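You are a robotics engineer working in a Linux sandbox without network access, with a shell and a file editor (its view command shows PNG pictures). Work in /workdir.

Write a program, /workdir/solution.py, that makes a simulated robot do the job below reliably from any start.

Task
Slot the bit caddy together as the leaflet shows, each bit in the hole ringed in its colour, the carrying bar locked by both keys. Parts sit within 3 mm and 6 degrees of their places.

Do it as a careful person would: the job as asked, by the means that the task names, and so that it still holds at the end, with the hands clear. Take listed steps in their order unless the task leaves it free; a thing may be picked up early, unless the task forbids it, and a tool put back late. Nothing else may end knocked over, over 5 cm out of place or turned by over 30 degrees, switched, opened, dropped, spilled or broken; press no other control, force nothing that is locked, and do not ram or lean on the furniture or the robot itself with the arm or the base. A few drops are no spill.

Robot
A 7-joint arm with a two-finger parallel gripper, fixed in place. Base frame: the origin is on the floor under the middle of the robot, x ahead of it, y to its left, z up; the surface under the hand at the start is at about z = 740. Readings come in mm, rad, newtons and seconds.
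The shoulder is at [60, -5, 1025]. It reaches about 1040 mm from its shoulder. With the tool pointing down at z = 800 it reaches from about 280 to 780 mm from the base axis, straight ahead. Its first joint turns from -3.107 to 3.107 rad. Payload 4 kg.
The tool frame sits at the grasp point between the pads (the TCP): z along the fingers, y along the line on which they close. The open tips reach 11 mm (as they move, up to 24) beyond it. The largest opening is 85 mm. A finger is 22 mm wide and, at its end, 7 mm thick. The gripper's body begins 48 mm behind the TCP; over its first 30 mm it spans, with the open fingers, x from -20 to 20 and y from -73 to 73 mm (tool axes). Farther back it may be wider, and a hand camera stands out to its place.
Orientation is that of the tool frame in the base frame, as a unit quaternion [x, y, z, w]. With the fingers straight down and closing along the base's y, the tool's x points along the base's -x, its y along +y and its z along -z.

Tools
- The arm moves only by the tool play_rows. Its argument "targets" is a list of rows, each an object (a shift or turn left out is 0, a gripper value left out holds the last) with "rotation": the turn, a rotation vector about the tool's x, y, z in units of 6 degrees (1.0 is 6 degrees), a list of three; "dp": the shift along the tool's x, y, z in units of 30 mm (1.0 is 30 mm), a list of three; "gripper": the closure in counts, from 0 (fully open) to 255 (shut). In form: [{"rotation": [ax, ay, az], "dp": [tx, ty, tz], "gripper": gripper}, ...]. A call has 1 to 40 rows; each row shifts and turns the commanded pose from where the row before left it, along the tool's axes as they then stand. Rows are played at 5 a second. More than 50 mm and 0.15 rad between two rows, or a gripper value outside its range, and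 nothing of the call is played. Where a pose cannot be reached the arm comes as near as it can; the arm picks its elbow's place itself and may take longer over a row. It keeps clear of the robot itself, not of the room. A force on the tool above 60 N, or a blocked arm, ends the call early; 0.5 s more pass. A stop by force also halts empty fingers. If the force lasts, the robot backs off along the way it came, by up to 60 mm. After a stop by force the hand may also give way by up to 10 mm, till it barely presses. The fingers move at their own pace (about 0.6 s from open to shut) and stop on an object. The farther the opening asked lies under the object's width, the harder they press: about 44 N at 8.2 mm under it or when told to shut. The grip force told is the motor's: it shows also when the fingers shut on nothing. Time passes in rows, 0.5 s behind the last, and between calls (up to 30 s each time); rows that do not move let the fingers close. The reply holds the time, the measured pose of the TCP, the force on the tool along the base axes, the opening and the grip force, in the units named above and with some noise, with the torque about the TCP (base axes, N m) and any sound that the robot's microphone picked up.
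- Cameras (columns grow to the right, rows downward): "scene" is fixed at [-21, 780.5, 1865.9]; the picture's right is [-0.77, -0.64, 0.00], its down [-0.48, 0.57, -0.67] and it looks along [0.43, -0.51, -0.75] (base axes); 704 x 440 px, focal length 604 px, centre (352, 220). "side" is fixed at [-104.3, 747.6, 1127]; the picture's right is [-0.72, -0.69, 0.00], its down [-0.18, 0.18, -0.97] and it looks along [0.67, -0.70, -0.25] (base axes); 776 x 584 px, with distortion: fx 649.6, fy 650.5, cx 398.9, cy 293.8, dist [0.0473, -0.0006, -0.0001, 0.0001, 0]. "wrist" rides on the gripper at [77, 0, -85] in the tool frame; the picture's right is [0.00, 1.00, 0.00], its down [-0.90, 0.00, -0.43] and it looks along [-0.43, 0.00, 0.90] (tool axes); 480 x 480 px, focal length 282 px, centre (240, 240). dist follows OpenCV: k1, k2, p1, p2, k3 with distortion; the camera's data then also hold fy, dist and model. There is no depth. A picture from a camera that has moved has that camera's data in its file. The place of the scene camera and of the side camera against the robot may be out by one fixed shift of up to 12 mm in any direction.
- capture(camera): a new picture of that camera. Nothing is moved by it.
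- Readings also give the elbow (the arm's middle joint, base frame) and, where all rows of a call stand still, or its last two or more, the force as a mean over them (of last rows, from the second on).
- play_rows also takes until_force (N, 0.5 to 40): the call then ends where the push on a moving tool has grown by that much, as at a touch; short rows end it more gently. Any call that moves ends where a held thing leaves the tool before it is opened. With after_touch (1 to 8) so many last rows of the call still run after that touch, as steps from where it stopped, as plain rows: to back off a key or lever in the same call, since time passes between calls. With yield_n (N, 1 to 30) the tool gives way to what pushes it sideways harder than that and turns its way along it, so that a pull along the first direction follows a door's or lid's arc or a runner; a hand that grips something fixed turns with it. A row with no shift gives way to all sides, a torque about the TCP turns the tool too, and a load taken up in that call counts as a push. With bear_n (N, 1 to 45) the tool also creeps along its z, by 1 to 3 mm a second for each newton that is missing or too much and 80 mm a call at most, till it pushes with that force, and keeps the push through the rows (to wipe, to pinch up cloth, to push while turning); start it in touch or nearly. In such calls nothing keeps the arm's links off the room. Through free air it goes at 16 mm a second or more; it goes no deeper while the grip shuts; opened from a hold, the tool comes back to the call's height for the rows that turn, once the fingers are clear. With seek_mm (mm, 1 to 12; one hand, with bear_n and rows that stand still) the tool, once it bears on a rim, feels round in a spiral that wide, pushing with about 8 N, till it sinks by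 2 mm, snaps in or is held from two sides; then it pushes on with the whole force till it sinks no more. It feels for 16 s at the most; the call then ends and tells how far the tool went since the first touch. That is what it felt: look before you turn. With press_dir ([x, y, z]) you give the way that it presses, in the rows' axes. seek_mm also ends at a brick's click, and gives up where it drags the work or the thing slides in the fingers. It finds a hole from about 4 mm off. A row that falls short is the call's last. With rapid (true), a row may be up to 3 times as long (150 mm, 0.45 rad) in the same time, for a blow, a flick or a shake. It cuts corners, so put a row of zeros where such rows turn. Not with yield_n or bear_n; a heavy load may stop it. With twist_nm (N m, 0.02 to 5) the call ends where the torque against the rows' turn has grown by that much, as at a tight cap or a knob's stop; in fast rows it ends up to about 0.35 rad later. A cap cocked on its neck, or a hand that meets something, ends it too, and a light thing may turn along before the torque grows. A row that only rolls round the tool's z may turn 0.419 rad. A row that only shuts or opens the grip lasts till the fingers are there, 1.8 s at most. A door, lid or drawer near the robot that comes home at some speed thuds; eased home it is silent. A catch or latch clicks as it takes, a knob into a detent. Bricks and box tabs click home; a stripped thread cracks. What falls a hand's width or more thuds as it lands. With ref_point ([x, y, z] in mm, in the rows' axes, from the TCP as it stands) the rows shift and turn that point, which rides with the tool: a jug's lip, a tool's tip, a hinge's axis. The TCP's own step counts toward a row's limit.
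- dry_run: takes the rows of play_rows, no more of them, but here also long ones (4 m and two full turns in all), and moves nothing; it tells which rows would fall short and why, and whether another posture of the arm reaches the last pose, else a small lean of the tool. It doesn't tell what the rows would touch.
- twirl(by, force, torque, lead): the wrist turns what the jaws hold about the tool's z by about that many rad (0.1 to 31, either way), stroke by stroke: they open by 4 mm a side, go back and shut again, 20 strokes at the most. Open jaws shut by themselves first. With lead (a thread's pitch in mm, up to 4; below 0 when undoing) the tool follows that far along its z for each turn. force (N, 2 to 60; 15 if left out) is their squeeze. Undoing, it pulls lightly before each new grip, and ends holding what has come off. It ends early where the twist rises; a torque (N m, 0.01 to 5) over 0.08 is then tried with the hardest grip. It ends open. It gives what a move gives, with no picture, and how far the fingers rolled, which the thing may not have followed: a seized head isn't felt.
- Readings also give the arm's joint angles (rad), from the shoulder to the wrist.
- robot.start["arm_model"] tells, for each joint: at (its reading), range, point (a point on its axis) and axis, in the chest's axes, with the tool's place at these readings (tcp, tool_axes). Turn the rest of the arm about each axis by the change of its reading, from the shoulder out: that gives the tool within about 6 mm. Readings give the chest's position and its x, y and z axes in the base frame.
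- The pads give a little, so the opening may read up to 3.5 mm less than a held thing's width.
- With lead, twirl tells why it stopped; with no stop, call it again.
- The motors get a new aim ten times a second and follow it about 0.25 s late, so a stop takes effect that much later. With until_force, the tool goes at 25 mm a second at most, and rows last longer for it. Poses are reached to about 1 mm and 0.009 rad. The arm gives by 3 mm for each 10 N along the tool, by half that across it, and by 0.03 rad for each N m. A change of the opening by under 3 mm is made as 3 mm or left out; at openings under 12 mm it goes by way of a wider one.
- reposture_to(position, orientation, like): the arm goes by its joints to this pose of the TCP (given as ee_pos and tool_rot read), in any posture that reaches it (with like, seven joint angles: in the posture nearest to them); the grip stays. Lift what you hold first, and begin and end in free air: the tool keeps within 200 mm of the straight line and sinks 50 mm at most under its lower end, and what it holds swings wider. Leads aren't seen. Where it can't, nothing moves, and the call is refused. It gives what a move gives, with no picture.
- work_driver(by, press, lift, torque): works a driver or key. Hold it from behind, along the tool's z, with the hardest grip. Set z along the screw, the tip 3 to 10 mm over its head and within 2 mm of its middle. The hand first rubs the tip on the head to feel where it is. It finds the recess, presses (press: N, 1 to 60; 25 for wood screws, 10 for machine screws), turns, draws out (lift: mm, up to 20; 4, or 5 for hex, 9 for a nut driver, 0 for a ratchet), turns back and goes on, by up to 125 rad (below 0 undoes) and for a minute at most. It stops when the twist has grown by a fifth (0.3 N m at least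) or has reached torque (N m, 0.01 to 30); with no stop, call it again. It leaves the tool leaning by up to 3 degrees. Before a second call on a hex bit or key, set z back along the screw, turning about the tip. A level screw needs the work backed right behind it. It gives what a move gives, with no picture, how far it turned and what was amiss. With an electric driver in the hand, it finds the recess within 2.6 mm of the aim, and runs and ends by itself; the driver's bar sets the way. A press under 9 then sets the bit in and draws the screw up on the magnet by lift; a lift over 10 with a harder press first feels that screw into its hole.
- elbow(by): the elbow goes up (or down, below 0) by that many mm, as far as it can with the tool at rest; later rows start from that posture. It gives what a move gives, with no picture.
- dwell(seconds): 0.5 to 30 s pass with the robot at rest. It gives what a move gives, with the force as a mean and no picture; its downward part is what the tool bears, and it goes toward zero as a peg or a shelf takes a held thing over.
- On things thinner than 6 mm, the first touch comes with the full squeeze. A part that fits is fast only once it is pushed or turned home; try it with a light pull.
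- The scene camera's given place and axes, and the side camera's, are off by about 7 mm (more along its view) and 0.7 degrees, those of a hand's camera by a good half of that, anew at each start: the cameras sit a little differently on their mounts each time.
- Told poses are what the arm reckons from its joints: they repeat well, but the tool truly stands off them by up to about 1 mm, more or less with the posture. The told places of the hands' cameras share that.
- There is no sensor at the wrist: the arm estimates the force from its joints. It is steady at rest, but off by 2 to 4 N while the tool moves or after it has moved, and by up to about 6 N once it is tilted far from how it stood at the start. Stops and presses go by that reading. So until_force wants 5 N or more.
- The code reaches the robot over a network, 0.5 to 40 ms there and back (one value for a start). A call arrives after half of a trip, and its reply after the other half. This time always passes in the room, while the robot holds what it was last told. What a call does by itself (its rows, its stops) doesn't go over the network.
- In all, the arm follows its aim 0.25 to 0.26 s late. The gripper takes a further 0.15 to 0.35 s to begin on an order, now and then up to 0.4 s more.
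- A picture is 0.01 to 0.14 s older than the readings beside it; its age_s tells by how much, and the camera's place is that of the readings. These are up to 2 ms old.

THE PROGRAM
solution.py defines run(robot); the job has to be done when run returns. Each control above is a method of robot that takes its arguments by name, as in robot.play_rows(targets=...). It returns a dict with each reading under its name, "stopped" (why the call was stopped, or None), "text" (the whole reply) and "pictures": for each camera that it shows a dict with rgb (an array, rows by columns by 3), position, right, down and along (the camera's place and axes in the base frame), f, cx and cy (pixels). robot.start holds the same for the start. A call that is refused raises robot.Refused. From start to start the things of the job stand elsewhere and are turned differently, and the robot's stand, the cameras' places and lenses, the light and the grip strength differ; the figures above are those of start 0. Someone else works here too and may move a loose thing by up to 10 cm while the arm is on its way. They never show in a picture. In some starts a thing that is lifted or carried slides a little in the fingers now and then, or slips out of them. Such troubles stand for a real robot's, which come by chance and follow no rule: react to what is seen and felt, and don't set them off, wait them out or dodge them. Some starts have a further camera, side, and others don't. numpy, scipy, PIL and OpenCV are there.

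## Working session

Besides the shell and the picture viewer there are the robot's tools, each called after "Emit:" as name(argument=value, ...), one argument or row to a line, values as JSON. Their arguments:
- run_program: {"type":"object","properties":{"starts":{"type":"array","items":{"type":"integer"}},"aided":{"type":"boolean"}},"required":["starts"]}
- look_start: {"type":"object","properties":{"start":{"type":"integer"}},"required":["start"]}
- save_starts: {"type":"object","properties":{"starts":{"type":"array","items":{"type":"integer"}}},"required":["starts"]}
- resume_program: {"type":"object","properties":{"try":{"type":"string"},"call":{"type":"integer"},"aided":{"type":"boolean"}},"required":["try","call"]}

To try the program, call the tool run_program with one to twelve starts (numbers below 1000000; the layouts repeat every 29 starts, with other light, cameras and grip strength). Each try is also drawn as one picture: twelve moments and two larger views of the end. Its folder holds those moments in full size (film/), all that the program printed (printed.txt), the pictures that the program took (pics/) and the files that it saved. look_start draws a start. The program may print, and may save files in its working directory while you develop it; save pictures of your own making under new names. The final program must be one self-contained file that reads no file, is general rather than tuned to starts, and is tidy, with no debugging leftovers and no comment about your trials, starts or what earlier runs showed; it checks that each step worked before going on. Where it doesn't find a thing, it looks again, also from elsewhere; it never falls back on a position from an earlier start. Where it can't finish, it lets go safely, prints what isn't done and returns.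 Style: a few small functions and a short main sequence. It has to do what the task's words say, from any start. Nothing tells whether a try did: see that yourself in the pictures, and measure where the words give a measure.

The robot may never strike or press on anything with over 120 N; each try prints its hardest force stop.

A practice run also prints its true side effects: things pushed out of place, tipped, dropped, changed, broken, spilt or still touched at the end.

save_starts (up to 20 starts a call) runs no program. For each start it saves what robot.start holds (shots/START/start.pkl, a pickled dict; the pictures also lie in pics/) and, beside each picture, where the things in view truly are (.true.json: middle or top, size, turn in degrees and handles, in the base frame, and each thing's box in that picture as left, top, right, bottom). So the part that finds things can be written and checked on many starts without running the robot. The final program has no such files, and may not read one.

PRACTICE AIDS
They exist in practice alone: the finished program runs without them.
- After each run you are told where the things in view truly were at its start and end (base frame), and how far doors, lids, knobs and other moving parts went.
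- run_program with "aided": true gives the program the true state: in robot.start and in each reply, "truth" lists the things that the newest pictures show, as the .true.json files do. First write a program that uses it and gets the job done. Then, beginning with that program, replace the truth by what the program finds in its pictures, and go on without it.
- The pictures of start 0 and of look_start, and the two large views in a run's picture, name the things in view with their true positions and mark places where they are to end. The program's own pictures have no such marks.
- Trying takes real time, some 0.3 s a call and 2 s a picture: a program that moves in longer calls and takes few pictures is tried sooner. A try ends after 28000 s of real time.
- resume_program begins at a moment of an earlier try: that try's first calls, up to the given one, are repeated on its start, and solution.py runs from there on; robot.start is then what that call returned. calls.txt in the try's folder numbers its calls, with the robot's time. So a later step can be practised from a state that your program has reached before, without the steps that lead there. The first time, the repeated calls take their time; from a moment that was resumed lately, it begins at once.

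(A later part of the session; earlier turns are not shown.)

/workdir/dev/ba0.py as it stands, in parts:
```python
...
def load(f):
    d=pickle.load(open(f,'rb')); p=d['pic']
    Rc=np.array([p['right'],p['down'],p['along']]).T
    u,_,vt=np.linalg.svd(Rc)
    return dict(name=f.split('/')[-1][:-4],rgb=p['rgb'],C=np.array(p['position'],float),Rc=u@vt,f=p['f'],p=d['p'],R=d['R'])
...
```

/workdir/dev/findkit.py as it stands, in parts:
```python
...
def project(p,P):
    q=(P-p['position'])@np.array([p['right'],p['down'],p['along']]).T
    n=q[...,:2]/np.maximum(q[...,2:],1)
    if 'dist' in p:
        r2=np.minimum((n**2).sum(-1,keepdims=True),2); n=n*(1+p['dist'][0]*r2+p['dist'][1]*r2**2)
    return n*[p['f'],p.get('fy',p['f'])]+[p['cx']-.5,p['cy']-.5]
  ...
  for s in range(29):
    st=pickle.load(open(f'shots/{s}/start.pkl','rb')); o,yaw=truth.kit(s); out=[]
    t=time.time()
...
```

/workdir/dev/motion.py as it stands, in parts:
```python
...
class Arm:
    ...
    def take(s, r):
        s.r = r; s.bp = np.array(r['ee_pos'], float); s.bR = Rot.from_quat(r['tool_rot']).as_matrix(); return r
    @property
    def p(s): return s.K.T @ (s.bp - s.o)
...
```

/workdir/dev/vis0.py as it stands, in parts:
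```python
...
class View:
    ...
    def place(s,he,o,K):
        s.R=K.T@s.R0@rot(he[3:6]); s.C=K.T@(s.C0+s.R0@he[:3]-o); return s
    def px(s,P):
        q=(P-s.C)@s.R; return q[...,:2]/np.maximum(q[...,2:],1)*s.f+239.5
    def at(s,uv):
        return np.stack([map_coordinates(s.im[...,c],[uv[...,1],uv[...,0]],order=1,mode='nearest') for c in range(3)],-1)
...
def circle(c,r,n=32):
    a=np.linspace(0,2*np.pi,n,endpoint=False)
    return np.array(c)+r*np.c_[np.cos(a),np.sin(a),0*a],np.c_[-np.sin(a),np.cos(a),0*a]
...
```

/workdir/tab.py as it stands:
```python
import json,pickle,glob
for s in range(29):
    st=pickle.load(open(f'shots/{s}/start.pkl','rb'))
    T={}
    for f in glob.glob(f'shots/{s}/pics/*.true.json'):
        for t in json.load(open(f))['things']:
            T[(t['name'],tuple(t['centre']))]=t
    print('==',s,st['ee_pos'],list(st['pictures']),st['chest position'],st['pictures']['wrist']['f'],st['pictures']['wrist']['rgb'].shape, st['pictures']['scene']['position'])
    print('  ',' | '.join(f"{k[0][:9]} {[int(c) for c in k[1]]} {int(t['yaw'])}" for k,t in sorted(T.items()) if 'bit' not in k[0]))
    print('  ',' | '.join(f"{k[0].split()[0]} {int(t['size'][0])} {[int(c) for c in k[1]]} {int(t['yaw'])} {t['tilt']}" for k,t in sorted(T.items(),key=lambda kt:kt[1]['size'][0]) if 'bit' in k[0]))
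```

View /workdir/start0/pics/000_scene.png

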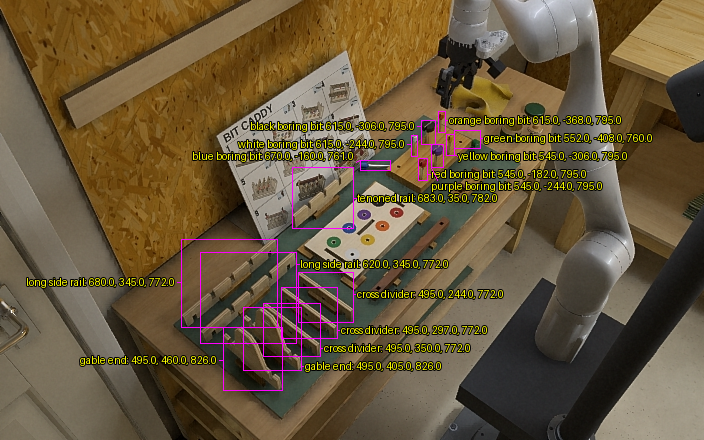

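```bash
cd /workdir; ls runs; ls runs/005_start0 runs/007_start0 runs/007_start0/pics runs/008_start1 runs/008_start1/pics; cat dev/sheet.py; python tab.py | head -70
```

```text
002_start1
004_start0
005_start0
006_start0
007_start0
008_start1
008_start10
008_start12
008_start13
008_start15
008_start17
008_start19
008_start2
008_start21
008_start23
008_start3
008_start7
009_start0
runs/005_start0:
bar0.pkl
bar1.pkl
bar2.pkl
bar3.pkl
block0.pkl
block1.pkl
blue0.pkl
calls.txt
div0.pkl
film
film.png
gab0.pkl
gab1.pkl
green0.pkl
key0.pkl
key1.pkl
key2.pkl
pics
plate0.pkl
plate1.pkl
plate2.pkl
plate3.pkl
printed.txt
rail0.pkl
rail1.pkl
solution.py
trail0.pkl

runs/007_start0:
calls.txt
film
film.png
g_above.pkl
g_done.pkl
g_in.pkl
g_lift.pkl
g_open.pkl
g_pre.pkl
g_shut.pkl
g_side.pkl
log.txt
pics
printed.txt
solution.py

runs/007_start0/pics:
000_scene.json
000_scene.png
000_side.json
000_side.png
000_wrist.json
000_wrist.png
004_wrist.json
004_wrist.png
006_wrist.json
006_wrist.png
008_wrist.json
008_wrist.png
012_wrist.json
012_wrist.png
013_side.json
013_side.png
016_wrist.json
016_wrist.png
061_wrist.json
061_wrist.png
064_wrist.json
064_wrist.png

runs/008_start1:
b0.pkl
b1.pkl
b2.pkl
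b3.pkl
c0.pkl
c1.pkl
c2.pkl
calls.txt
film
film.png
he.pkl
kit.pkl
log.txt
over.pkl
parts.pkl
pics
printed.txt
solution.py

runs/008_start1/pics:
000_scene.json
000_scene.png
000_side.json
000_side.png
000_wrist.json
000_wrist.png
003_wrist.json
003_wrist.png
005_wrist.json
005_wrist.png
008_wrist.json
008_wrist.png
011_wrist.json
011_wrist.png
014_wrist.json
014_wrist.png
016_wrist.json
016_wrist.png
018_wrist.json
018_wrist.png
021_wrist.json
021_wrist.png
023_wrist.json
023_wrist.png
import sys,pickle,cv2,numpy as np
def load(f): return pickle.load(open(f,'rb'))
def sheet(files,out,cols=3,rot=False,scale=1):
    ims=[]
    for f in files:
        im=(load(f)['pic']['rgb'] if f.endswith('pkl') else cv2.imread(f)[:,:,::-1]).copy()
        if rot: im=im[::-1,::-1].copy()
        im=cv2.resize(im,None,fx=scale,fy=scale,interpolation=cv2.INTER_CUBIC)
        cv2.putText(im,f.split('/')[-1][:-4],(4,14),0,0.5,(255,0,255),1)
        ims.append(im)
    h=max(i.shape[0] for i in ims);w=max(i.shape[1] for i in ims)
    W=np.zeros((h*((len(ims)+cols-1)//cols),w*cols,3),np.uint8)
    for i,im in enumerate(ims): W[h*(i//cols):h*(i//cols)+im.shape[0],w*(i%cols):w*(i%cols)+im.shape[1]]=im
    cv2.imwrite(out,W[:,:,::-1])
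if __name__=='__main__':
    sheet(sys.argv[5:],sys.argv[1],int(sys.argv[2]),int(sys.argv[3]),float(sys.argv[4]))
== 0 [502.4, -219.7, 1042.2] ['scene', 'wrist', 'side'] [0.1, 0.1, 1024.6] 282.3 (480, 480, 3) [ -21.   780.5 1865.9]
   cross div [495, 244, 772] 0 | cross div [495, 297, 772] 0 | cross div [495, 350, 772] 0 | gable end [495, 405, 826] 0 | gable end [495, 460, 826] 0 | long side [620, 345, 772] -90 | long side [680, 345, 772] -90 | tenoned r [683, 35, 782] -90
   white 12 [615, -244, 795] -90 0 | yellow 15 [545, -306, 795] -90 0 | orange 18 [615, -368, 795] -90 0 | red 20 [545, -182, 795] -90 0 | green 22 [552, -408, 760] -100 85 | blue 26 [670, -160, 761] 137 83 | purple 30 [545, -244, 795] -90 0 | black 35 [615, -306, 795] -90 0
== 1 [459.1, 26.5, 1096.4] ['scene', 'wrist', 'side'] [0.0, 0.0, 1024.9] 282.3 (480, 480, 3) [ -22.3 -881.4 1852.8]
   cross div [495, 144, 772] 0 | cross div [495, 197, 772] 0 | cross div [495, 250, 772] 0 | gable end [495, 305, 826] 0 | gable end [495, 360, 826] 0 | long side [620, 245, 772] -90 | long side [680, 245, 772] -90 | tenoned r [683, -65, 782] -90
   white 12 [615, -344, 795] -90 0 | yellow 15 [545, -406, 795] -90 0 | orange 18 [615, -468, 795] -90 0 | red 20 [545, -282, 795] -90 0 | green 22 [477, -507, 758] 170 82 | blue 26 [666, -278, 761] -2 83 | purple 30 [494, -316, 762] -168 81 | black 35 [666, -368, 764] -42 80
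== 2 [531.3, -115.1, 1015.0] ['scene', 'wrist', 'side'] [0.1, 0.2, 1024.9] 282.3 (480, 480, 3) [-111.1 -795.2 1837.5]
   cross div [495, 144, 772] 0 | cross div [495, 197, 772] 0 | cross div [495, 250, 772] 0 | gable end [495, 305, 826] 0 | gable end [495, 360, 826] 0 | long side [620, 245, 772] -90 | long side [680, 245, 772] -90 | tenoned r [683, -65, 782] -90
   white 12 [615, -344, 795] -90 0 | yellow 15 [545, -406, 795] -90 0 | orange 18 [615, -468, 795] -90 0 | red 20 [545, -282, 795] -90 0 | green 22 [501, -486, 760] 47 85 | blue 26 [615, -282, 795] -90 0 | purple 30 [502, -328, 762] -1 81 | black 35 [640, -416, 795] -5 0
== 3 [456.0, -59.9, 1039.7] ['scene', 'wrist', 'side'] [0.2, 0.0, 1024.7] 282.3 (480, 480, 3) [-232.   630.7 1545.5]
   cross div [173, 527, 772] 45 | cross div [211, 489, 772] 45 | cross div [248, 452, 772] 45 | gable end [95, 605, 826] 45 | gable end [134, 566, 826] 45 | long side [265, 612, 772] -45 | long side [308, 654, 772] -45 | tenoned r [529, 437, 782] -45
   white 12 [678, 192, 795] -45 0 | yellow 15 [672, 98, 795] -45 0 | orange 18 [766, 104, 795] -45 0 | red 20 [585, 186, 795] -45 0 | green 22 [665, 55, 760] -137 85 | blue 26 [692, 277, 760] -88 82 | purple 30 [570, 131, 762] 41 81 | black 35 [776, 214, 757] -2 89
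== 4 [344.9, 304.2, 1100.9] ['scene', 'wrist', 'side'] [0.1, 0.1, 1024.7] 282.3 (480, 480, 3) [ -82.1 -516.5 1402.8]
   cross div [495, 294, 772] 0 | cross div [495, 347, 772] 0 | cross div [495, 400, 772] 0 | gable end [495, 455, 826] 0 | gable end [495, 510, 826] 0 | long side [620, 395, 772] -90 | long side [680, 395, 772] -90 | tenoned r [683, 85, 782] -90
   white 12 [615, -194, 795] -90 0 | yellow 15 [545, -256, 795] -90 0 | orange 18 [615, -318, 795] -90 0 | red 20 [545, -132, 795] -90 0 | green 22 [463, -294, 760] -32 85 | blue 26 [658, -152, 761] 23 83 | purple 30 [545, -194, 795] -90 0 | black 35 [615, -256, 795] -90 0
== 5 [427.3, 170.6, 1083.9] ['scene', 'wrist', 'side'] [0.1, 0.2, 1024.7] 282.3 (480, 480, 3) [-1.6000e+00 -4.5700e+02  1.6102e+03]
   cross div [495, 244, 772] 0 | cross div [495, 297, 772] 0 | cross div [495, 350, 772] 0 | gable end [495, 405, 826] 0 | gable end [495, 460, 826] 0 | long side [620, 345, 772] -90 | long side [680, 345, 772] -90 | tenoned r [683, 35, 782] -90
   white 12 [615, -244, 795] -90 0 | yellow 15 [545, -306, 795] -90 0 | orange 18 [615, -368, 795] -90 0 | red 20 [545, -182, 795] -90 0 | green 22 [514, -402, 760] -135 84 | blue 26 [663, -178, 761] -128 83 | purple 30 [545, -244, 795] -90 0 | black 35 [667, -302, 764] -178 80
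== 6 [448.2, -103.2, 1035.6] ['scene', 'wrist', 'side'] [-0.0, -0.1, 1024.7] 282.3 (480, 480, 3) [  26.1  656.2 1994.4]
   cross div [495, 244, 772] 0 | cross div [495, 297, 772] 0 | cross div [495, 350, 772] 0 | gable end [495, 405, 826] 0 | gable end [495, 460, 826] 0 | long side [620, 345, 772] -90 | long side [680, 345, 772] -90 | tenoned r [683, 35, 782] -90
   white 12 [615, -244, 795] -90 0 | yellow 15 [545, -306, 795] -90 0 | orange 18 [615, -368, 795] -90 0 | red 20 [545, -182, 795] -90 0 | green 22 [458, -422, 756] 29 97 | blue 26 [615, -182, 795] -90 0 | purple 30 [545, -244, 795] -90 0 | black 35 [615, -306, 795] -90 0
== 7 [307.1, -323.2, 1093.9] ['scene', 'wrist', 'side'] [0.1, -0.1, 1024.8] 282.3 (480, 480, 3) [-336.5 -419.9 1652.8]
   cross div [416, -213, 772] -45 | cross div [454, -175, 772] -45 | cross div [491, -138, 772] -45 | gable end [530, -99, 826] -45 | gable end [569, -60, 826] -45 | long side [576, -230, 772] -135 | long side [619, -272, 772] -135 | tenoned r [402, -494, 782] -135
   white 12 [156, -643, 795] -135 0 | yellow 15 [63, -637, 795] -135 0 | orange 18 [68, -730, 795] -135 0 | red 20 [150, -549, 795] -135 0 | green 22 [-2, -709, 760] -133 85 | blue 26 [200, -599, 795] -135 0 | purple 30 [67, -563, 762] -40 81 | black 35 [180, -730, 757] 5 89
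== 8 [546.8, -23.8, 1013.3] ['scene', 'wrist', 'side'] [-0.2, 0.0, 1024.6] 282.3 (480, 480, 3) [ -21.5 -498.  1595.8]
   cross div [495, 194, 772] 0 | cross div [495, 247, 772] 0 | cross div [495, 300, 772] 0 | gable end [495, 355, 826] 0 | gable end [495, 410, 826] 0 | long side [620, 295, 772] -90 | long side [680, 295, 772] -90 | tenoned r [683, -15, 782] -90
   white 12 [615, -294, 795] -90 0 | yellow 15 [545, -356, 795] -90 0 | orange 18 [615, -418, 795] -90 0 | red 20 [545, -232, 795] -90 0 | green 22 [464, -434, 760] -105 85 | blue 26 [676, -214, 761] -44 83 | purple 30 [545, -294, 795] -90 0 | black 35 [615, -356, 795] -90 0
== 9 [449.4, 96.5, 1105.0] ['scene', 'wrist', 'side'] [0.2, 0.1, 1024.9] 282.3 (480, 480, 3) [   6.  -801.2 1782.3]
   cross div [545, 194, 772] 0 | cross div [545, 247, 772] 0 | cross div [545, 300, 772] 0 | gable end [545, 355, 826] 0 | gable end [545, 410, 826] 0 | long side [670, 295, 772] -90 | long side [730, 295, 772] -90 | tenoned r [733, -15, 782] -90
   white 12 [665, -294, 795] -90 0 | yellow 15 [595, -356, 795] -90 0 | orange 18 [665, -418, 795] -90 0 | red 20 [595, -232, 795] -90 0 | green 22 [595, -418, 795] -90 0 | blue 26 [712, -249, 761] -166 83 | purple 30 [550, -307, 762] 176 81 | black 35 [711, -356, 764] 0 80
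== 10 [528.6, -126.0, 999.4] ['scene', 'wrist', 'side'] [0.0, -0.3, 1024.7] 282.3 (480, 480, 3) [  71.5  607.9 1578.9]
   cross div [495, 244, 772] 0 | cross div [495, 297, 772] 0 | cross div [495, 350, 772] 0 | gable end [495, 405, 826] 0 | gable end [495, 460, 826] 0 | long side [620, 345, 772] -90 | long side [680, 345, 772] -90 | tenoned r [683, 35, 782] -90
   white 12 [615, -244, 795] -90 0 | yellow 15 [545, -306, 795] -90 0 | orange 18 [615, -368, 795] -90 0 | red 20 [545, -182, 795] -90 0 | green 22 [474, -409, 760] -82 85 | blue 26 [710, -213, 783] -27 0 | purple 30 [545, -244, 795] -90 0 | black 35 [615, -306, 795] -90 0
== 11 [422.8, 203.6, 1026.6] ['scene', 'wrist', 'side'] [0.1, -0.1, 1024.7] 282.3 (480, 480, 3) [-152.3 -804.2 1763.6]
   cross div [495, 194, 772] 0 | cross div [495, 247, 772] 0 | cross div [495, 300, 772] 0 | gable end [495, 355, 826] 0 | gable end [495, 410, 826] 0 | long side [620, 295, 772] -90 | long side [680, 295, 772] -90 | tenoned r [683, -15, 782] -90
   white 12 [615, -294, 795] -90 0 | yellow 15 [545, -356, 795] -90 0 | orange 18 [615, -418, 795] -90 0 | red 20 [545, -232, 795] -90 0 | green 22 [568, -461, 760] 81 85 | blue 26 [615, -232, 795] -90 0 | purple 30 [488, -257, 762] 21 81 | black 35 [615, -356, 795] -90 0
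== 12 [184.8, -411.8, 1008.8] ['scene', 'wrist', 'side'] [-0.2, 0.1, 1024.8] 282.3 (480, 480, 3) [ 589.6  843.7 1569.4]
   cross div [558, -142, 772] -45 | cross div [595, -105, 772] -45 | cross div [633, -67, 772] -45 | gable end [672, -28, 826] -45 | gable end [711, 10, 826] -45 | long side [718, -159, 772] -135 | long side [760, -202, 772] -135 | tenoned r [543, -423, 782] -135
   white 12 [298, -572, 795] -135 0 | yellow 15 [204, -566, 795] -135 0 | orange 18 [210, -660, 795] -135 0 | red 20 [292, -479, 795] -135 0 | green 22 [148, -667, 760] -146 85 | blue 26 [406, -547, 761] 145 83 | purple 30 [248, -523, 795] -135 0 | black 35 [294, -805, 752] -139 79
== 13 [425.6, -173.5, 1099.1] ['scene', 'wrist', 'side'] [0.0, -0.1, 1024.8] 282.3 (480, 480, 3) [ 121.3 -769.  1389. ]
   cross div [545, 144, 772] 0 | cross div [545, 197, 772] 0 | cross div [545, 250, 772] 0 | gable end [545, 305, 826] 0 | gable end [545, 360, 826] 0 | long side [670, 245, 772] -90 | long side [730, 245, 772] -90 | tenoned r [733, -65, 782] -90
   white 12 [665, -344, 795] -90 0 | yellow 15 [595, -406, 795] -90 0 | orange 18 [665, -468, 795] -90 0 | red 20 [595, -282, 795] -90 0 | green 22 [561, -438, 773] -127 65 | blue 26 [699, -257, 761] 156 83 | purple 30 [595, -344, 795] -90 0 | black 35 [754, -430, 757] 31 89
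== 14 [323.1, -326.7, 1035.1] ['scene', 'wrist', 'side'] [0.1, 0.1, 1024.7] 282.3 (480, 480, 3) [  41.3  685.2 1453.3]
   cross div [495, 244, 772] 0 | cross div [495, 297, 772] 0 | cross div [495, 350, 772] 0 | gable end [495, 405, 826] 0 | gable end [495, 460, 826] 0 | long side [620, 345, 772] -90 | long side [680, 345, 772] -90 | tenoned r [683, 35, 782] -90
   white 12 [615, -244, 795] -90 0 | yellow 15 [545, -306, 795] -90 0 | orange 18 [615, -368, 795] -90 0 | red 20 [545, -182, 795] -90 0 | green 22 [486, -356, 760] 164 85 | blue 26 [671, -163, 761] -29 83 | purple 30 [545, -244, 795] -90 0 | black 35 [664, -310, 764] 161 80
== 15 [540.6, 23.3, 997.6] ['scene', 'wrist', 'side'] [0.1, 0.1, 1024.7] 282.3 (480, 480, 3) [-114.1  872.5 1634.2]
   cross div [545, 194, 772] 0 | cross div [545, 247, 772] 0 | cross div [545, 300, 772] 0 | gable end [545, 355, 826] 0 | gable end [545, 410, 826] 0 | long side [670, 295, 772] -90 | long side [730, 295, 772] -90 | tenoned r [733, -15, 782] -90
   white 12 [665, -294, 795] -90 0 | yellow 15 [595, -356, 795] -90 0 | orange 18 [665, -418, 795] -90 0 | red 20 [595, -233, 795] -89 0 | green 22 [512, -418, 760] 38 85 | blue 26 [720, -217, 761] 40 83 | purple 30 [573, -270, 779] 55 69 | black 35 [665, -356, 795] -90 0
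== 16 [387.0, 157.7, 1023.3] ['scene', 'wrist', 'side'] [0.2, 0.1, 1024.9] 282.3 (480, 480, 3) [ 126.7 -473.4 1663.8]
   cross div [495, 244, 772] 0 | cross div [495, 297, 772] 0 | cross div [495, 350, 772] 0 | gable end [495, 405, 826] 0 | gable end [495, 460, 826] 0 | long side [620, 345, 772] -90 | long side [680, 345, 772] -90 | tenoned r [683, 35, 782] -90
   white 12 [615, -244, 795] -90 0 | yellow 15 [545, -306, 795] -90 0 | orange 18 [615, -368, 795] -90 0 | red 20 [545, -182, 795] -90 0 | green 22 [546, -408, 760] 77 85 | blue 26 [691, -182, 759] -90 79 | purple 30 [545, -244, 795] -90 0 | black 35 [707, -373, 757] -69 89
== 17 [155.1, 432.9, 1001.3] ['scene', 'wrist', 'side'] [0.2, 0.1, 1024.9] 282.3 (480, 480, 3) [ 473.1 -491.  1533.9]
   cross div [209, 491, 772] 45 | cross div [246, 454, 772] 45 | cross div [284, 416, 772] 45 | gable end [131, 569, 826] 45 | gable end [170, 530, 826] 45 | long side [301, 576, 772] -45 | long side [343, 619, 772] -45 | tenoned r [564, 402, 782] -45
   white 12 [713, 156, 795] -45 0 | yellow 15 [708, 63, 795] -45 0 | orange 18 [801, 69, 795] -45 0 | red 20 [620, 151, 795] -45 0 | green 22 [765, -29, 758] -122 81 | blue 26 [733, 229, 761] 62 83 | purple 30 [656, 68, 762] -130 81 | black 35 [824, 174, 757] 12 89
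== 18 [428.2, -166.8, 1082.7] ['scene', 'wrist', 'side'] [0.1, -0.1, 1024.9] 282.3 (480, 480, 3) [-262.4  873.6 1645.1]
   cross div [495, 294, 772] 0 | cross div [495, 347, 772] 0 | cross div [495, 400, 772] 0 | gable end [495, 455, 826] 0 | gable end [495, 510, 826] 0 | long side [620, 395, 772] -90 | long side [680, 395, 772] -90 | tenoned r [683, 85, 782] -90
   white 12 [615, -194, 795] -90 0 | yellow 15 [545, -256, 795] -90 0 | orange 18 [615, -318, 795] -90 0 | red 20 [545, -132, 795] -90 0 | green 22 [475, -361, 760] 102 85 | blue 26 [666, -145, 761] 7 83 | purple 30 [545, -194, 795] -90 0 | black 35 [640, -248, 795] -78 0
== 19 [496.2, -153.8, 1057.6] ['scene', 'wrist', 'side'] [0.1, 0.2, 1024.7] 282.3 (480, 480, 3) [ -66.4 -628.1 1464.5]
   cross div [495, 194, 772] 0 | cross div [495, 247, 772] 0 | cross div [495, 300, 772] 0 | gable end [495, 355, 826] 0 | gable end [495, 410, 826] 0 | long side [620, 295, 772] -90 | long side [680, 295, 772] -90 | tenoned r [683, -15, 782] -90
   white 12 [615, -294, 795] -90 0 | yellow 15 [545, -356, 795] -90 0 | orange 18 [617, -416, 796] -93 5 | red 20 [545, -232, 795] -90 0 | green 22 [591, -463, 768] -117 55 | blue 26 [676, -213, 761] 13 83 | purple 30 [513, -312, 762] -173 81 | black 35 [669, -327, 764] 35 80
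== 20 [234.8, -370.3, 1005.1] ['scene', 'wrist', 'side'] [0.0, 0.2, 1024.9] 282.3 (480, 480, 3) [-110.9  509.6 1441. ]
   cross div [445, 144, 772] 0 | cross div [445, 197, 772] 0 | cross div [445, 250, 772] 0 | gable end [445, 305, 826] 0 | gable end [445, 360, 826] 0 | long side [570, 245, 772] -90 | long side [630, 245, 772] -90 | tenoned r [633, -65, 782] -90
   white 12 [565, -344, 795] -90 0 | yellow 15 [495, -406, 795] -90 0 | orange 18 [565, -468, 795] -90 0 | red 20 [495, -282, 795] -90 0 | green 22 [551, -569, 748] -64 84 | blue 26 [628, -252, 761] -125 82 | purple 30 [446, -335, 762] -164 81 | black 35 [635, -416, 762] -54 76
== 21 [350.4, 297.5, 1014.6] ['scene', 'wrist', 'side'] [-0.0, -0.1, 1024.7] 282.3 (480, 480, 3) [ -348.8 -1151.   1833.2]
   cross div [545, 244, 772] 0 | cross div [545, 297, 772] 0 | cross div [545, 350, 772] 0 | gable end [545, 405, 826] 0 | gable end [545, 460, 826] 0 | long side [670, 345, 772] -90 | long side [730, 345, 772] -90 | tenoned r [733, 35, 782] -90
   white 12 [665, -244, 795] -90 0 | yellow 15 [595, -306, 795] -90 0 | orange 18 [665, -368, 795] -90 0 | red 20 [595, -182, 795] -90 0 | green 22 [567, -414, 758] -149 81 | blue 26 [678, -93, 779] 20 110 | purple 30 [569, -231, 778] 143 66 | black 35 [665, -306, 795] -90 0
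== 22 [525.3, -50.7, 1012.3] ['scene', 'wrist', 'side'] [-0.0, -0.1, 1024.9] 282.3 (480, 480, 3) [ -12.   970.4 1733.6]
   cross div [495, 294, 772] 0 | cross div [495, 347, 772] 0 | cross div [495, 400, 772] 0 | gable end [495, 455, 826] 0 | gable end [495, 510, 826] 0 | long side [620, 395, 772] -90 | long side [680, 395, 772] -90 | tenoned r [683, 85, 782] -90
   white 12 [615, -194, 795] -90 0 | yellow 15 [545, -256, 795] -90 0 | orange 18 [615, -318, 795] -90 0 | red 20 [545, -132, 795] -90 0 | green 22 [531, -458, 748] -121 84 | blue 26 [682, -150, 761] -19 83 | purple 30 [545, -194, 795] -90 0 | black 35 [731, -274, 756] -142 87
== 23 [399.6, -288.6, 1024.0] ['scene', 'wrist', 'side'] [0.0, 0.1, 1024.8] 282.3 (480, 480, 3) [ 124.5  548.4 1507.2]Exception ignored on flushing sys.stdout:
BrokenPipeError: [Errno 32] Broken pipe
```

```bash
cd /workdir; python dev/sheet.py /tmp/a.png 3 1 1 runs/007_start0/g_above.pkl runs/007_start0/g_open.pkl runs/007_start0/g_lift.pkl runs/007_start0/g_pre.pkl runs/007_start0/g_done.pkl runs/008_start1/parts.pkl; cat runs/007_start0/log.txt | cut -c1-200 | head -20
```

```text
3.0 go [ 499.8    0.5 1050.6] err [-0.2  0.5  0.6] [-0.2  0.   0. ] F [-0.5, -1.7, -1.3] w 85.1  
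6.6 go [495.7 403.7 961.5] err [ 0.7 -1.3  1.5] [-0.  -0.1 -0.2] F [-0.3, -1.1, 0.2] w 25.6  
8.9 go [495.1 405.  877.2] err [0.1 0.  1.2] [ 0.1 -0.1 -0.2] F [1.3, -0.7, 1.4] w 25.6  
10.1 grip 43.6 [495.1 405.  877.2] err [0.1 0.  1.2] [ 0.1 -0.1 -0.2] F [1.5, -0.7, 1.6] w 8.7  {'mean force': [1.41, -0.72, 1.48]}
11.3 go [495.2 404.7 906.8] err [ 0.2 -0.3  0.8] [-0.  -0.1 -0.2] F [1.4, 0.3, -0.4] w 8.7  
12.0 go [495.  404.6 946.6] err [ 0.  -0.4  0.6] [-0.  -0.1 -0.2] F [1.1, 0.0, -1.9] w 8.7  
13.8 go [549.8 147.5 930.7] err [-0.2  0.5  0.7] [ 0.2 -0.1 -0.1] F [1.0, 1.1, -0.1] w 8.7  
14.5 go [550.3 146.9 905.1] err [ 0.3 -0.1  1.1] [-0.  -0.1 -0.2] F [1.3, -0.4, -0.7] w 8.7  
15.3 --- 0 0 [550.4 146.8 904.6] err [ 0.4 -0.2  0.6] [-0.  -0.1 -0.2] F [1.5, -0.4, -0.7] w 8.7  {'mean force': [1.51, -0.29, -0.72]}
18.7 down [550.1 147.2 881.6] err [0.1 0.2 5.6] [-0.  -0.1 -0.2] F [1.1, -1.0, 0.9] w 8.7 stopped in row 14: the force on the tool changed by as much as was asked; the commanded pose now lies on the r
19.4 up [549.7 146.8 903.2] err [-0.4 -0.4 -0.8] [ 0.   0.1 -0. ] F [0.5, -1.4, -1.6] w 8.7  
20.2 --- 0 1 [550.1 147.  903.4] err [ 0.1 -1.  -0.6] [ 0.1 -0.   0. ] F [0.7, -1.2, -1.3] w 8.7  
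23.6 down [550.3 147.1 881.6] err [ 0.3 -0.9  5.6] [0. 0. 0.] F [0.8, -1.0, -1.2] w 8.7 stopped in row 14: the force on the tool changed by as much as was asked; the commanded pose now lies on the row
24.3 up [549.9 147.3 903.8] err [-0.4  0.2 -0.2] [0. 0. 0.] F [0.6, -1.3, -2.5] w 8.7  
25.0 --- 0 -1 [549.5 146.9 903.4] err [-0.5  0.9 -0.6] [0. 0. 0.] F [0.7, -1.0, -2.0] w 8.7  
28.3 down [549.7 146.7 881.6] err [-0.3  0.7  5.6] [0. 0. 0.] F [-0.2, -0.5, 0.8] w 8.7 stopped in row 14: the force on the tool changed by as much as was asked; the commanded pose now lies on the row
29.1 up [549.5 146.8 903.2] err [-0.2  0.1 -0.8] [ 0.   0.1 -0. ] F [-0.3, -1.3, -1.1] w 8.7  
29.8 --- 1 0 [551.5 146.7 903.8] err [ 0.5 -0.3 -0.2] [ 0.1 -0.   0. ] F [0.0, -1.1, -0.6] w 8.7  
33.2 down [550.5 146.8 881.5] err [-0.5 -0.2  5.5] [0. 0. 0.] F [0.3, -1.0, -0.6] w 8.7 stopped in row 14: the force on the tool changed by as much as was asked; the commanded pose now lies on the row
33.9 up [551.6 146.8 903.7] err [ 1.1  0.  -0.3] [ 0.1 -0.   0. ] F [0.8, -1.5, -1.6] w 8.7  
```

View /tmp/a.png

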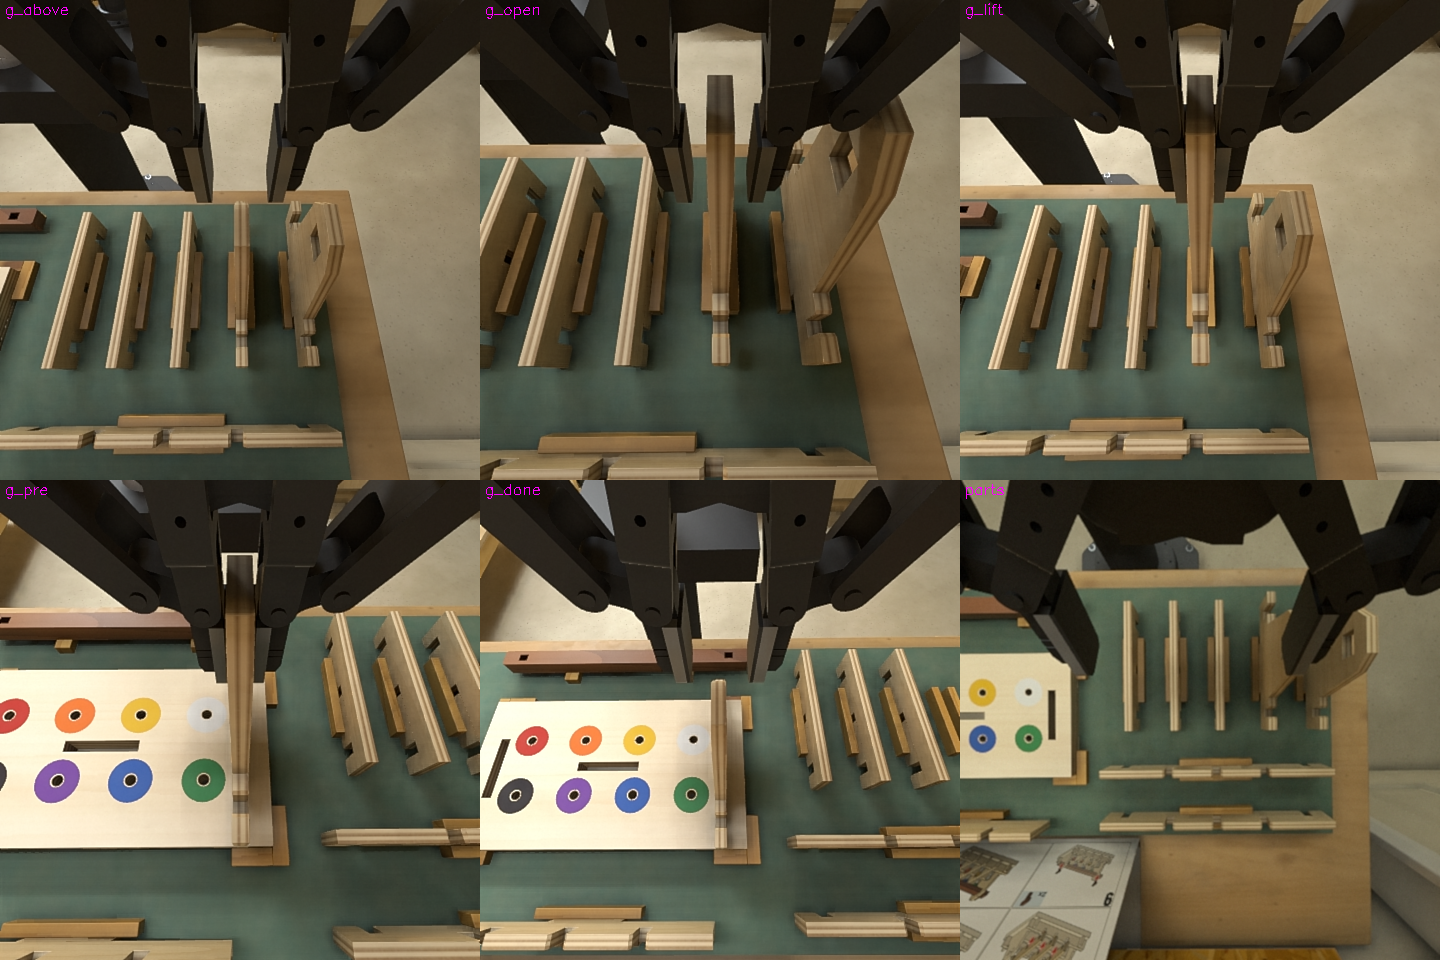

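```bash
cd /workdir; cat dev/ortho.py | head -40; python - <<'E'
import pickle,cv2,numpy as np
ims=[]
for f in ['runs/009_start0/key_side.pkl','runs/009_start0/key_side2.pkl']:
    d=pickle.load(open(f,'rb')); p=d['pic']; print(d['p'],d['R'].round(2),p['position'])
    ims.append(p['rgb'])
cv2.imwrite('/tmp/a.png',np.hstack(ims)[:,:,::-1])
E
```

```text
import sys; sys.path.insert(0,'dev')
from ba0 import *
he=np.load('dev/he0.npy')
def ortho(f,o,u,w,ur,wr,s=4,grid=10):
    v=load(f); o,u,w=map(lambda a:np.array(a,float),(o,u,w))
    a=np.arange(ur[0],ur[1],1/s); b=np.arange(wr[1],wr[0],-1/s)
    P=o+a[None,:,None]*u+b[:,None,None]*w
    uv=proj(v,he,P).astype(np.float32)
    im=cv2.remap(v['rgb'],uv[...,0],uv[...,1],cv2.INTER_CUBIC)[:,:,::-1].astype(float)
    im=np.clip(255*(im/np.percentile(im,99.5))**0.9,0,255).astype(np.uint8).copy()
    for x in range(int(np.ceil(ur[0]/grid))*grid,int(ur[1]),grid):
        X=int(round((x-ur[0])*s)); cv2.putText(im,str(x),(X-8,10),0,.33,(255,255,0),1)
        for y in range(int(np.ceil(wr[0]/grid))*grid,int(wr[1]),grid):
            Y=int(round((wr[1]-y)*s)); cv2.circle(im,(X,Y),1,(255,0,255),-1)
            cv2.putText(im,str(y),(0,Y+3),0,.33,(255,255,0),1)
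    return im
def stack(ims,out):
    w=max(i.shape[1] for i in ims)
    cv2.imwrite(out,np.vstack([np.pad(i,((0,4),(0,w-i.shape[1]),(0,0))) for i in ims]))
if __name__=='__main__':
    D='runs/005_start0/'
    stack([ortho(D+'plate1.pkl',(551,35,777.8),(0,-1,0),(1,0,0),(-150,60),(-95,95),5),
      np.hstack([ortho(D+'gab0.pkl',(495,400.5,752),(1,0,0),(0,0,1),(-85,85),(-10,160),4),ortho(D+'gab1.pkl',(495,400.5,752),(1,0,0),(0,0,1),(-85,85),(-10,160),4)]),
      ortho(D+'div0.pkl',(495,239.5,752),(1,0,0),(0,0,1),(-85,85),(-10,50),6),
      ortho('runs/004_start0/leaf_7.pkl',(678.5,35,752),(0,-1,0),(0,0,1),(-115,115),(-10,70),6)],'pics/a.png')
[ 220.9  384.1 1107.3] [[ 0.7  -0.71 -0.  ]
 [-0.71 -0.7   0.  ]
 [-0.01  0.   -1.  ]] [-104.3  747.6 1127. ]
[ 221.1  384.8 1106.6] [[ 0.71  0.7  -0.  ]
 [ 0.7  -0.71  0.  ]
 [-0.   -0.   -1.  ]] [-104.3  747.6 1127. ]
```

View /tmp/a.png

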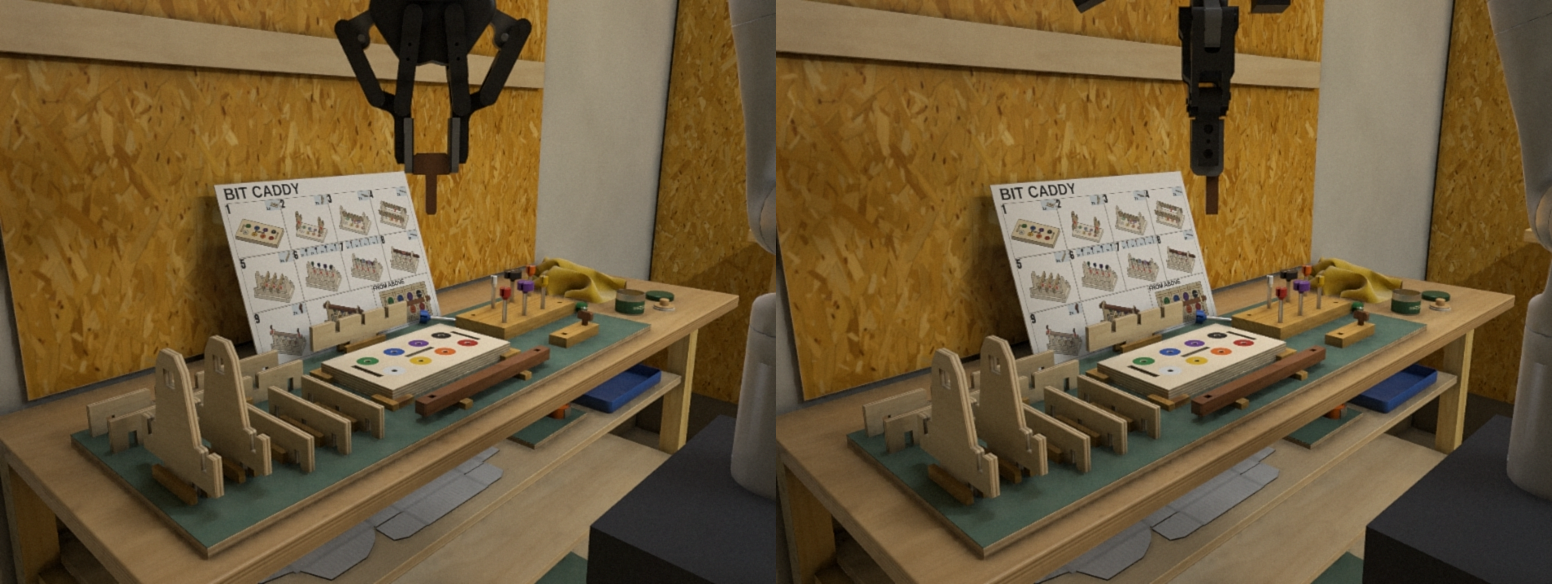

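```bash
cd /workdir; python - <<'E'
import pickle,cv2,numpy as np,sys
sys.path.insert(0,'dev')
from findkit import project
from scipy.spatial.transform import Rotation as Rot
out=[]
cands=[]
for s in range(29):
    st=pickle.load(open(f'shots/{s}/start.pkl','rb'))
    p=np.array(st['ee_pos']); R=Rot.from_quat(st['tool_rot']).as_matrix()
    for c in ('side','scene'):
        if c not in st['pictures']: continue
        pic=st['pictures'][c]; q=project(pic,np.array([p,p-R[:,2]*220])); H,W=pic['rgb'].shape[:2]
        d=p-np.array(pic['position']); dist=np.linalg.norm(d); dl=R.T@d/dist
        if (q>20).all() and (q<[W-20,H-20]).all(): cands.append((pic['f']/dist,s,c,dl.round(2),pic,p,R))
cands.sort(key=lambda t:-t[0])
for t in cands[:10]: print(t[:4])
sel=sorted(cands[:14],key=lambda t:-abs(t[3][1]))[:2]+sorted(cands[:14],key=lambda t:-abs(t[3][0]))[:1]
for sc,s,c,dl,pic,p,R in sel:
    ax=0 if abs(dl[1])>abs(dl[0]) else 1
    a=np.arange(-130,130,.5); b=np.arange(-300,40,.5)
    P=p+a[None,:,None]*R[:,ax]+b[:,None,None]*R[:,2]
    uv=project(pic,P).astype(np.float32); im=cv2.remap(pic['rgb'],uv[...,0],uv[...,1],cv2.INTER_CUBIC)
    im=(255*(im/255.)**.55).astype(np.uint8)
    for x in range(-120,130,20):
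        cv2.putText(im,str(x),(int((x+130)*2)-10,10),0,.33,(0,255,255),1)
        for z in range(-280,40,20):
            cv2.circle(im,(int((x+130)*2),int((z+300)*2)),1,(255,0,255),-1); cv2.putText(im,str(z),(0,int((z+300)*2)),0,.33,(0,255,255),1)
    out.append(im); print(s,c,dl)
cv2.imwrite('/tmp/a.png',np.hstack(out)[:,:,::-1])
E
```

```text
(np.float64(0.8070303677750141), 12, 'side', array([-0.98,  0.07,  0.2 ]))
(np.float64(0.7403497587752487), 23, 'side', array([-0.54,  0.75,  0.37]))
(np.float64(0.6770118018271774), 27, 'side', array([-0.59,  0.78,  0.22]))
(np.float64(0.6074808733085986), 11, 'side', array([-0.42,  0.91,  0.06]))
(np.float64(0.599804185073531), 22, 'side', array([-0.61, -0.78,  0.1 ]))
(np.float64(0.5985577751173764), 16, 'side', array([-0.57,  0.79,  0.21]))
(np.float64(0.5673535074279475), 0, 'side', array([-0.53, -0.84,  0.08]))
(np.float64(0.5509120488956908), 21, 'side', array([-0.45,  0.88,  0.18]))
(np.float64(0.5417837201119278), 10, 'side', array([-0.49, -0.87,  0.12]))
(np.float64(0.5040459534366143), 28, 'scene', array([-0.35,  0.53,  0.78]))
11 side [-0.42  0.91  0.06]
21 side [-0.45  0.88  0.18]
12 side [-0.98  0.07  0.2 ]
```

View /tmp/a.png

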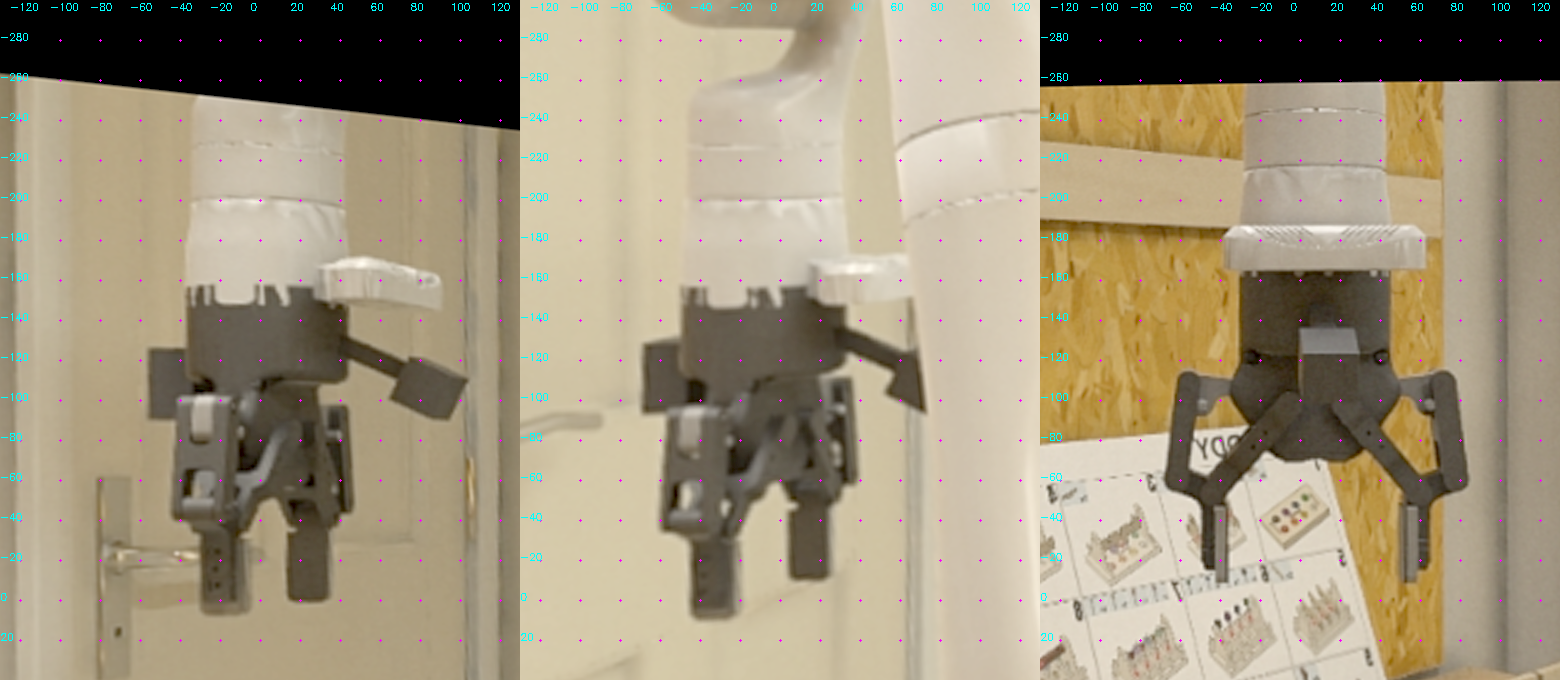

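```bash
cd /workdir
python - <<'E'
import pickle,cv2,numpy as np,sys
sys.path.insert(0,'dev')
from findkit import project
from scipy.optimize import least_squares
st=pickle.load(open('shots/0/start.pkl','rb'))['pictures']
o=np.array([550,35,776.])
for a,b in (((216,134),(214,185)),((345,52),(404,172))):
    r=least_squares(lambda P:np.r_[project(st['scene'],P+o)-a,project(st['side'],P+o)-b],[200,0,200.]); print(r.x.round(),r.fun.round(1))
from vis0 import *
he=np.load('dev/he0.npy')
ims=[]
def top(f,z,ur,vr,s=2.5,he=he,o=o,K=np.eye(3)):
    v=View(pickle.load(open(f,'rb'))['pic']).place(he,o,K)
    U,V=np.meshgrid(np.arange(ur[1],ur[0],-1/s),np.arange(vr[1],vr[0],-1/s),indexing='ij')
    im=v.at(v.px(np.dstack([U,V,0*U+z]))); im=(255*(im/im.max())**.8).astype(np.uint8).copy()
    for u in range(ur[0],ur[1],20):
        cv2.putText(im,str(u),(0,int((ur[1]-u)*s)),0,.33,(255,255,0),1)
        for w in range(vr[0],vr[1],20):
            cv2.circle(im,(int((vr[1]-w)*s),int((ur[1]-u)*s)),1,(255,0,255),-1); cv2.putText(im,str(w),(int((vr[1]-w)*s)-12,10),0,.3,(255,255,0),1)
    return im
h1=pickle.load(open('runs/008_start1/he.pkl','rb')); o1=np.array([550,-65,776.])
a=top('runs/008_start1/over.pkl',-24,(-200,280),(-620,-60),1.6,h1,o1)
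b=top('runs/008_start1/parts.pkl',-24,(-200,280),(80,500),1.6,h1,o1)
cv2.imwrite('/tmp/a.png',np.hstack([b,a])[:,:,::-1])
E
```

```text
[283. 164. 253.] [ 2.1 -0.7 -1.6  0.3]
[ 269. -253.  253.] [ 4.1 -0.5 -3.4  0.4]
```

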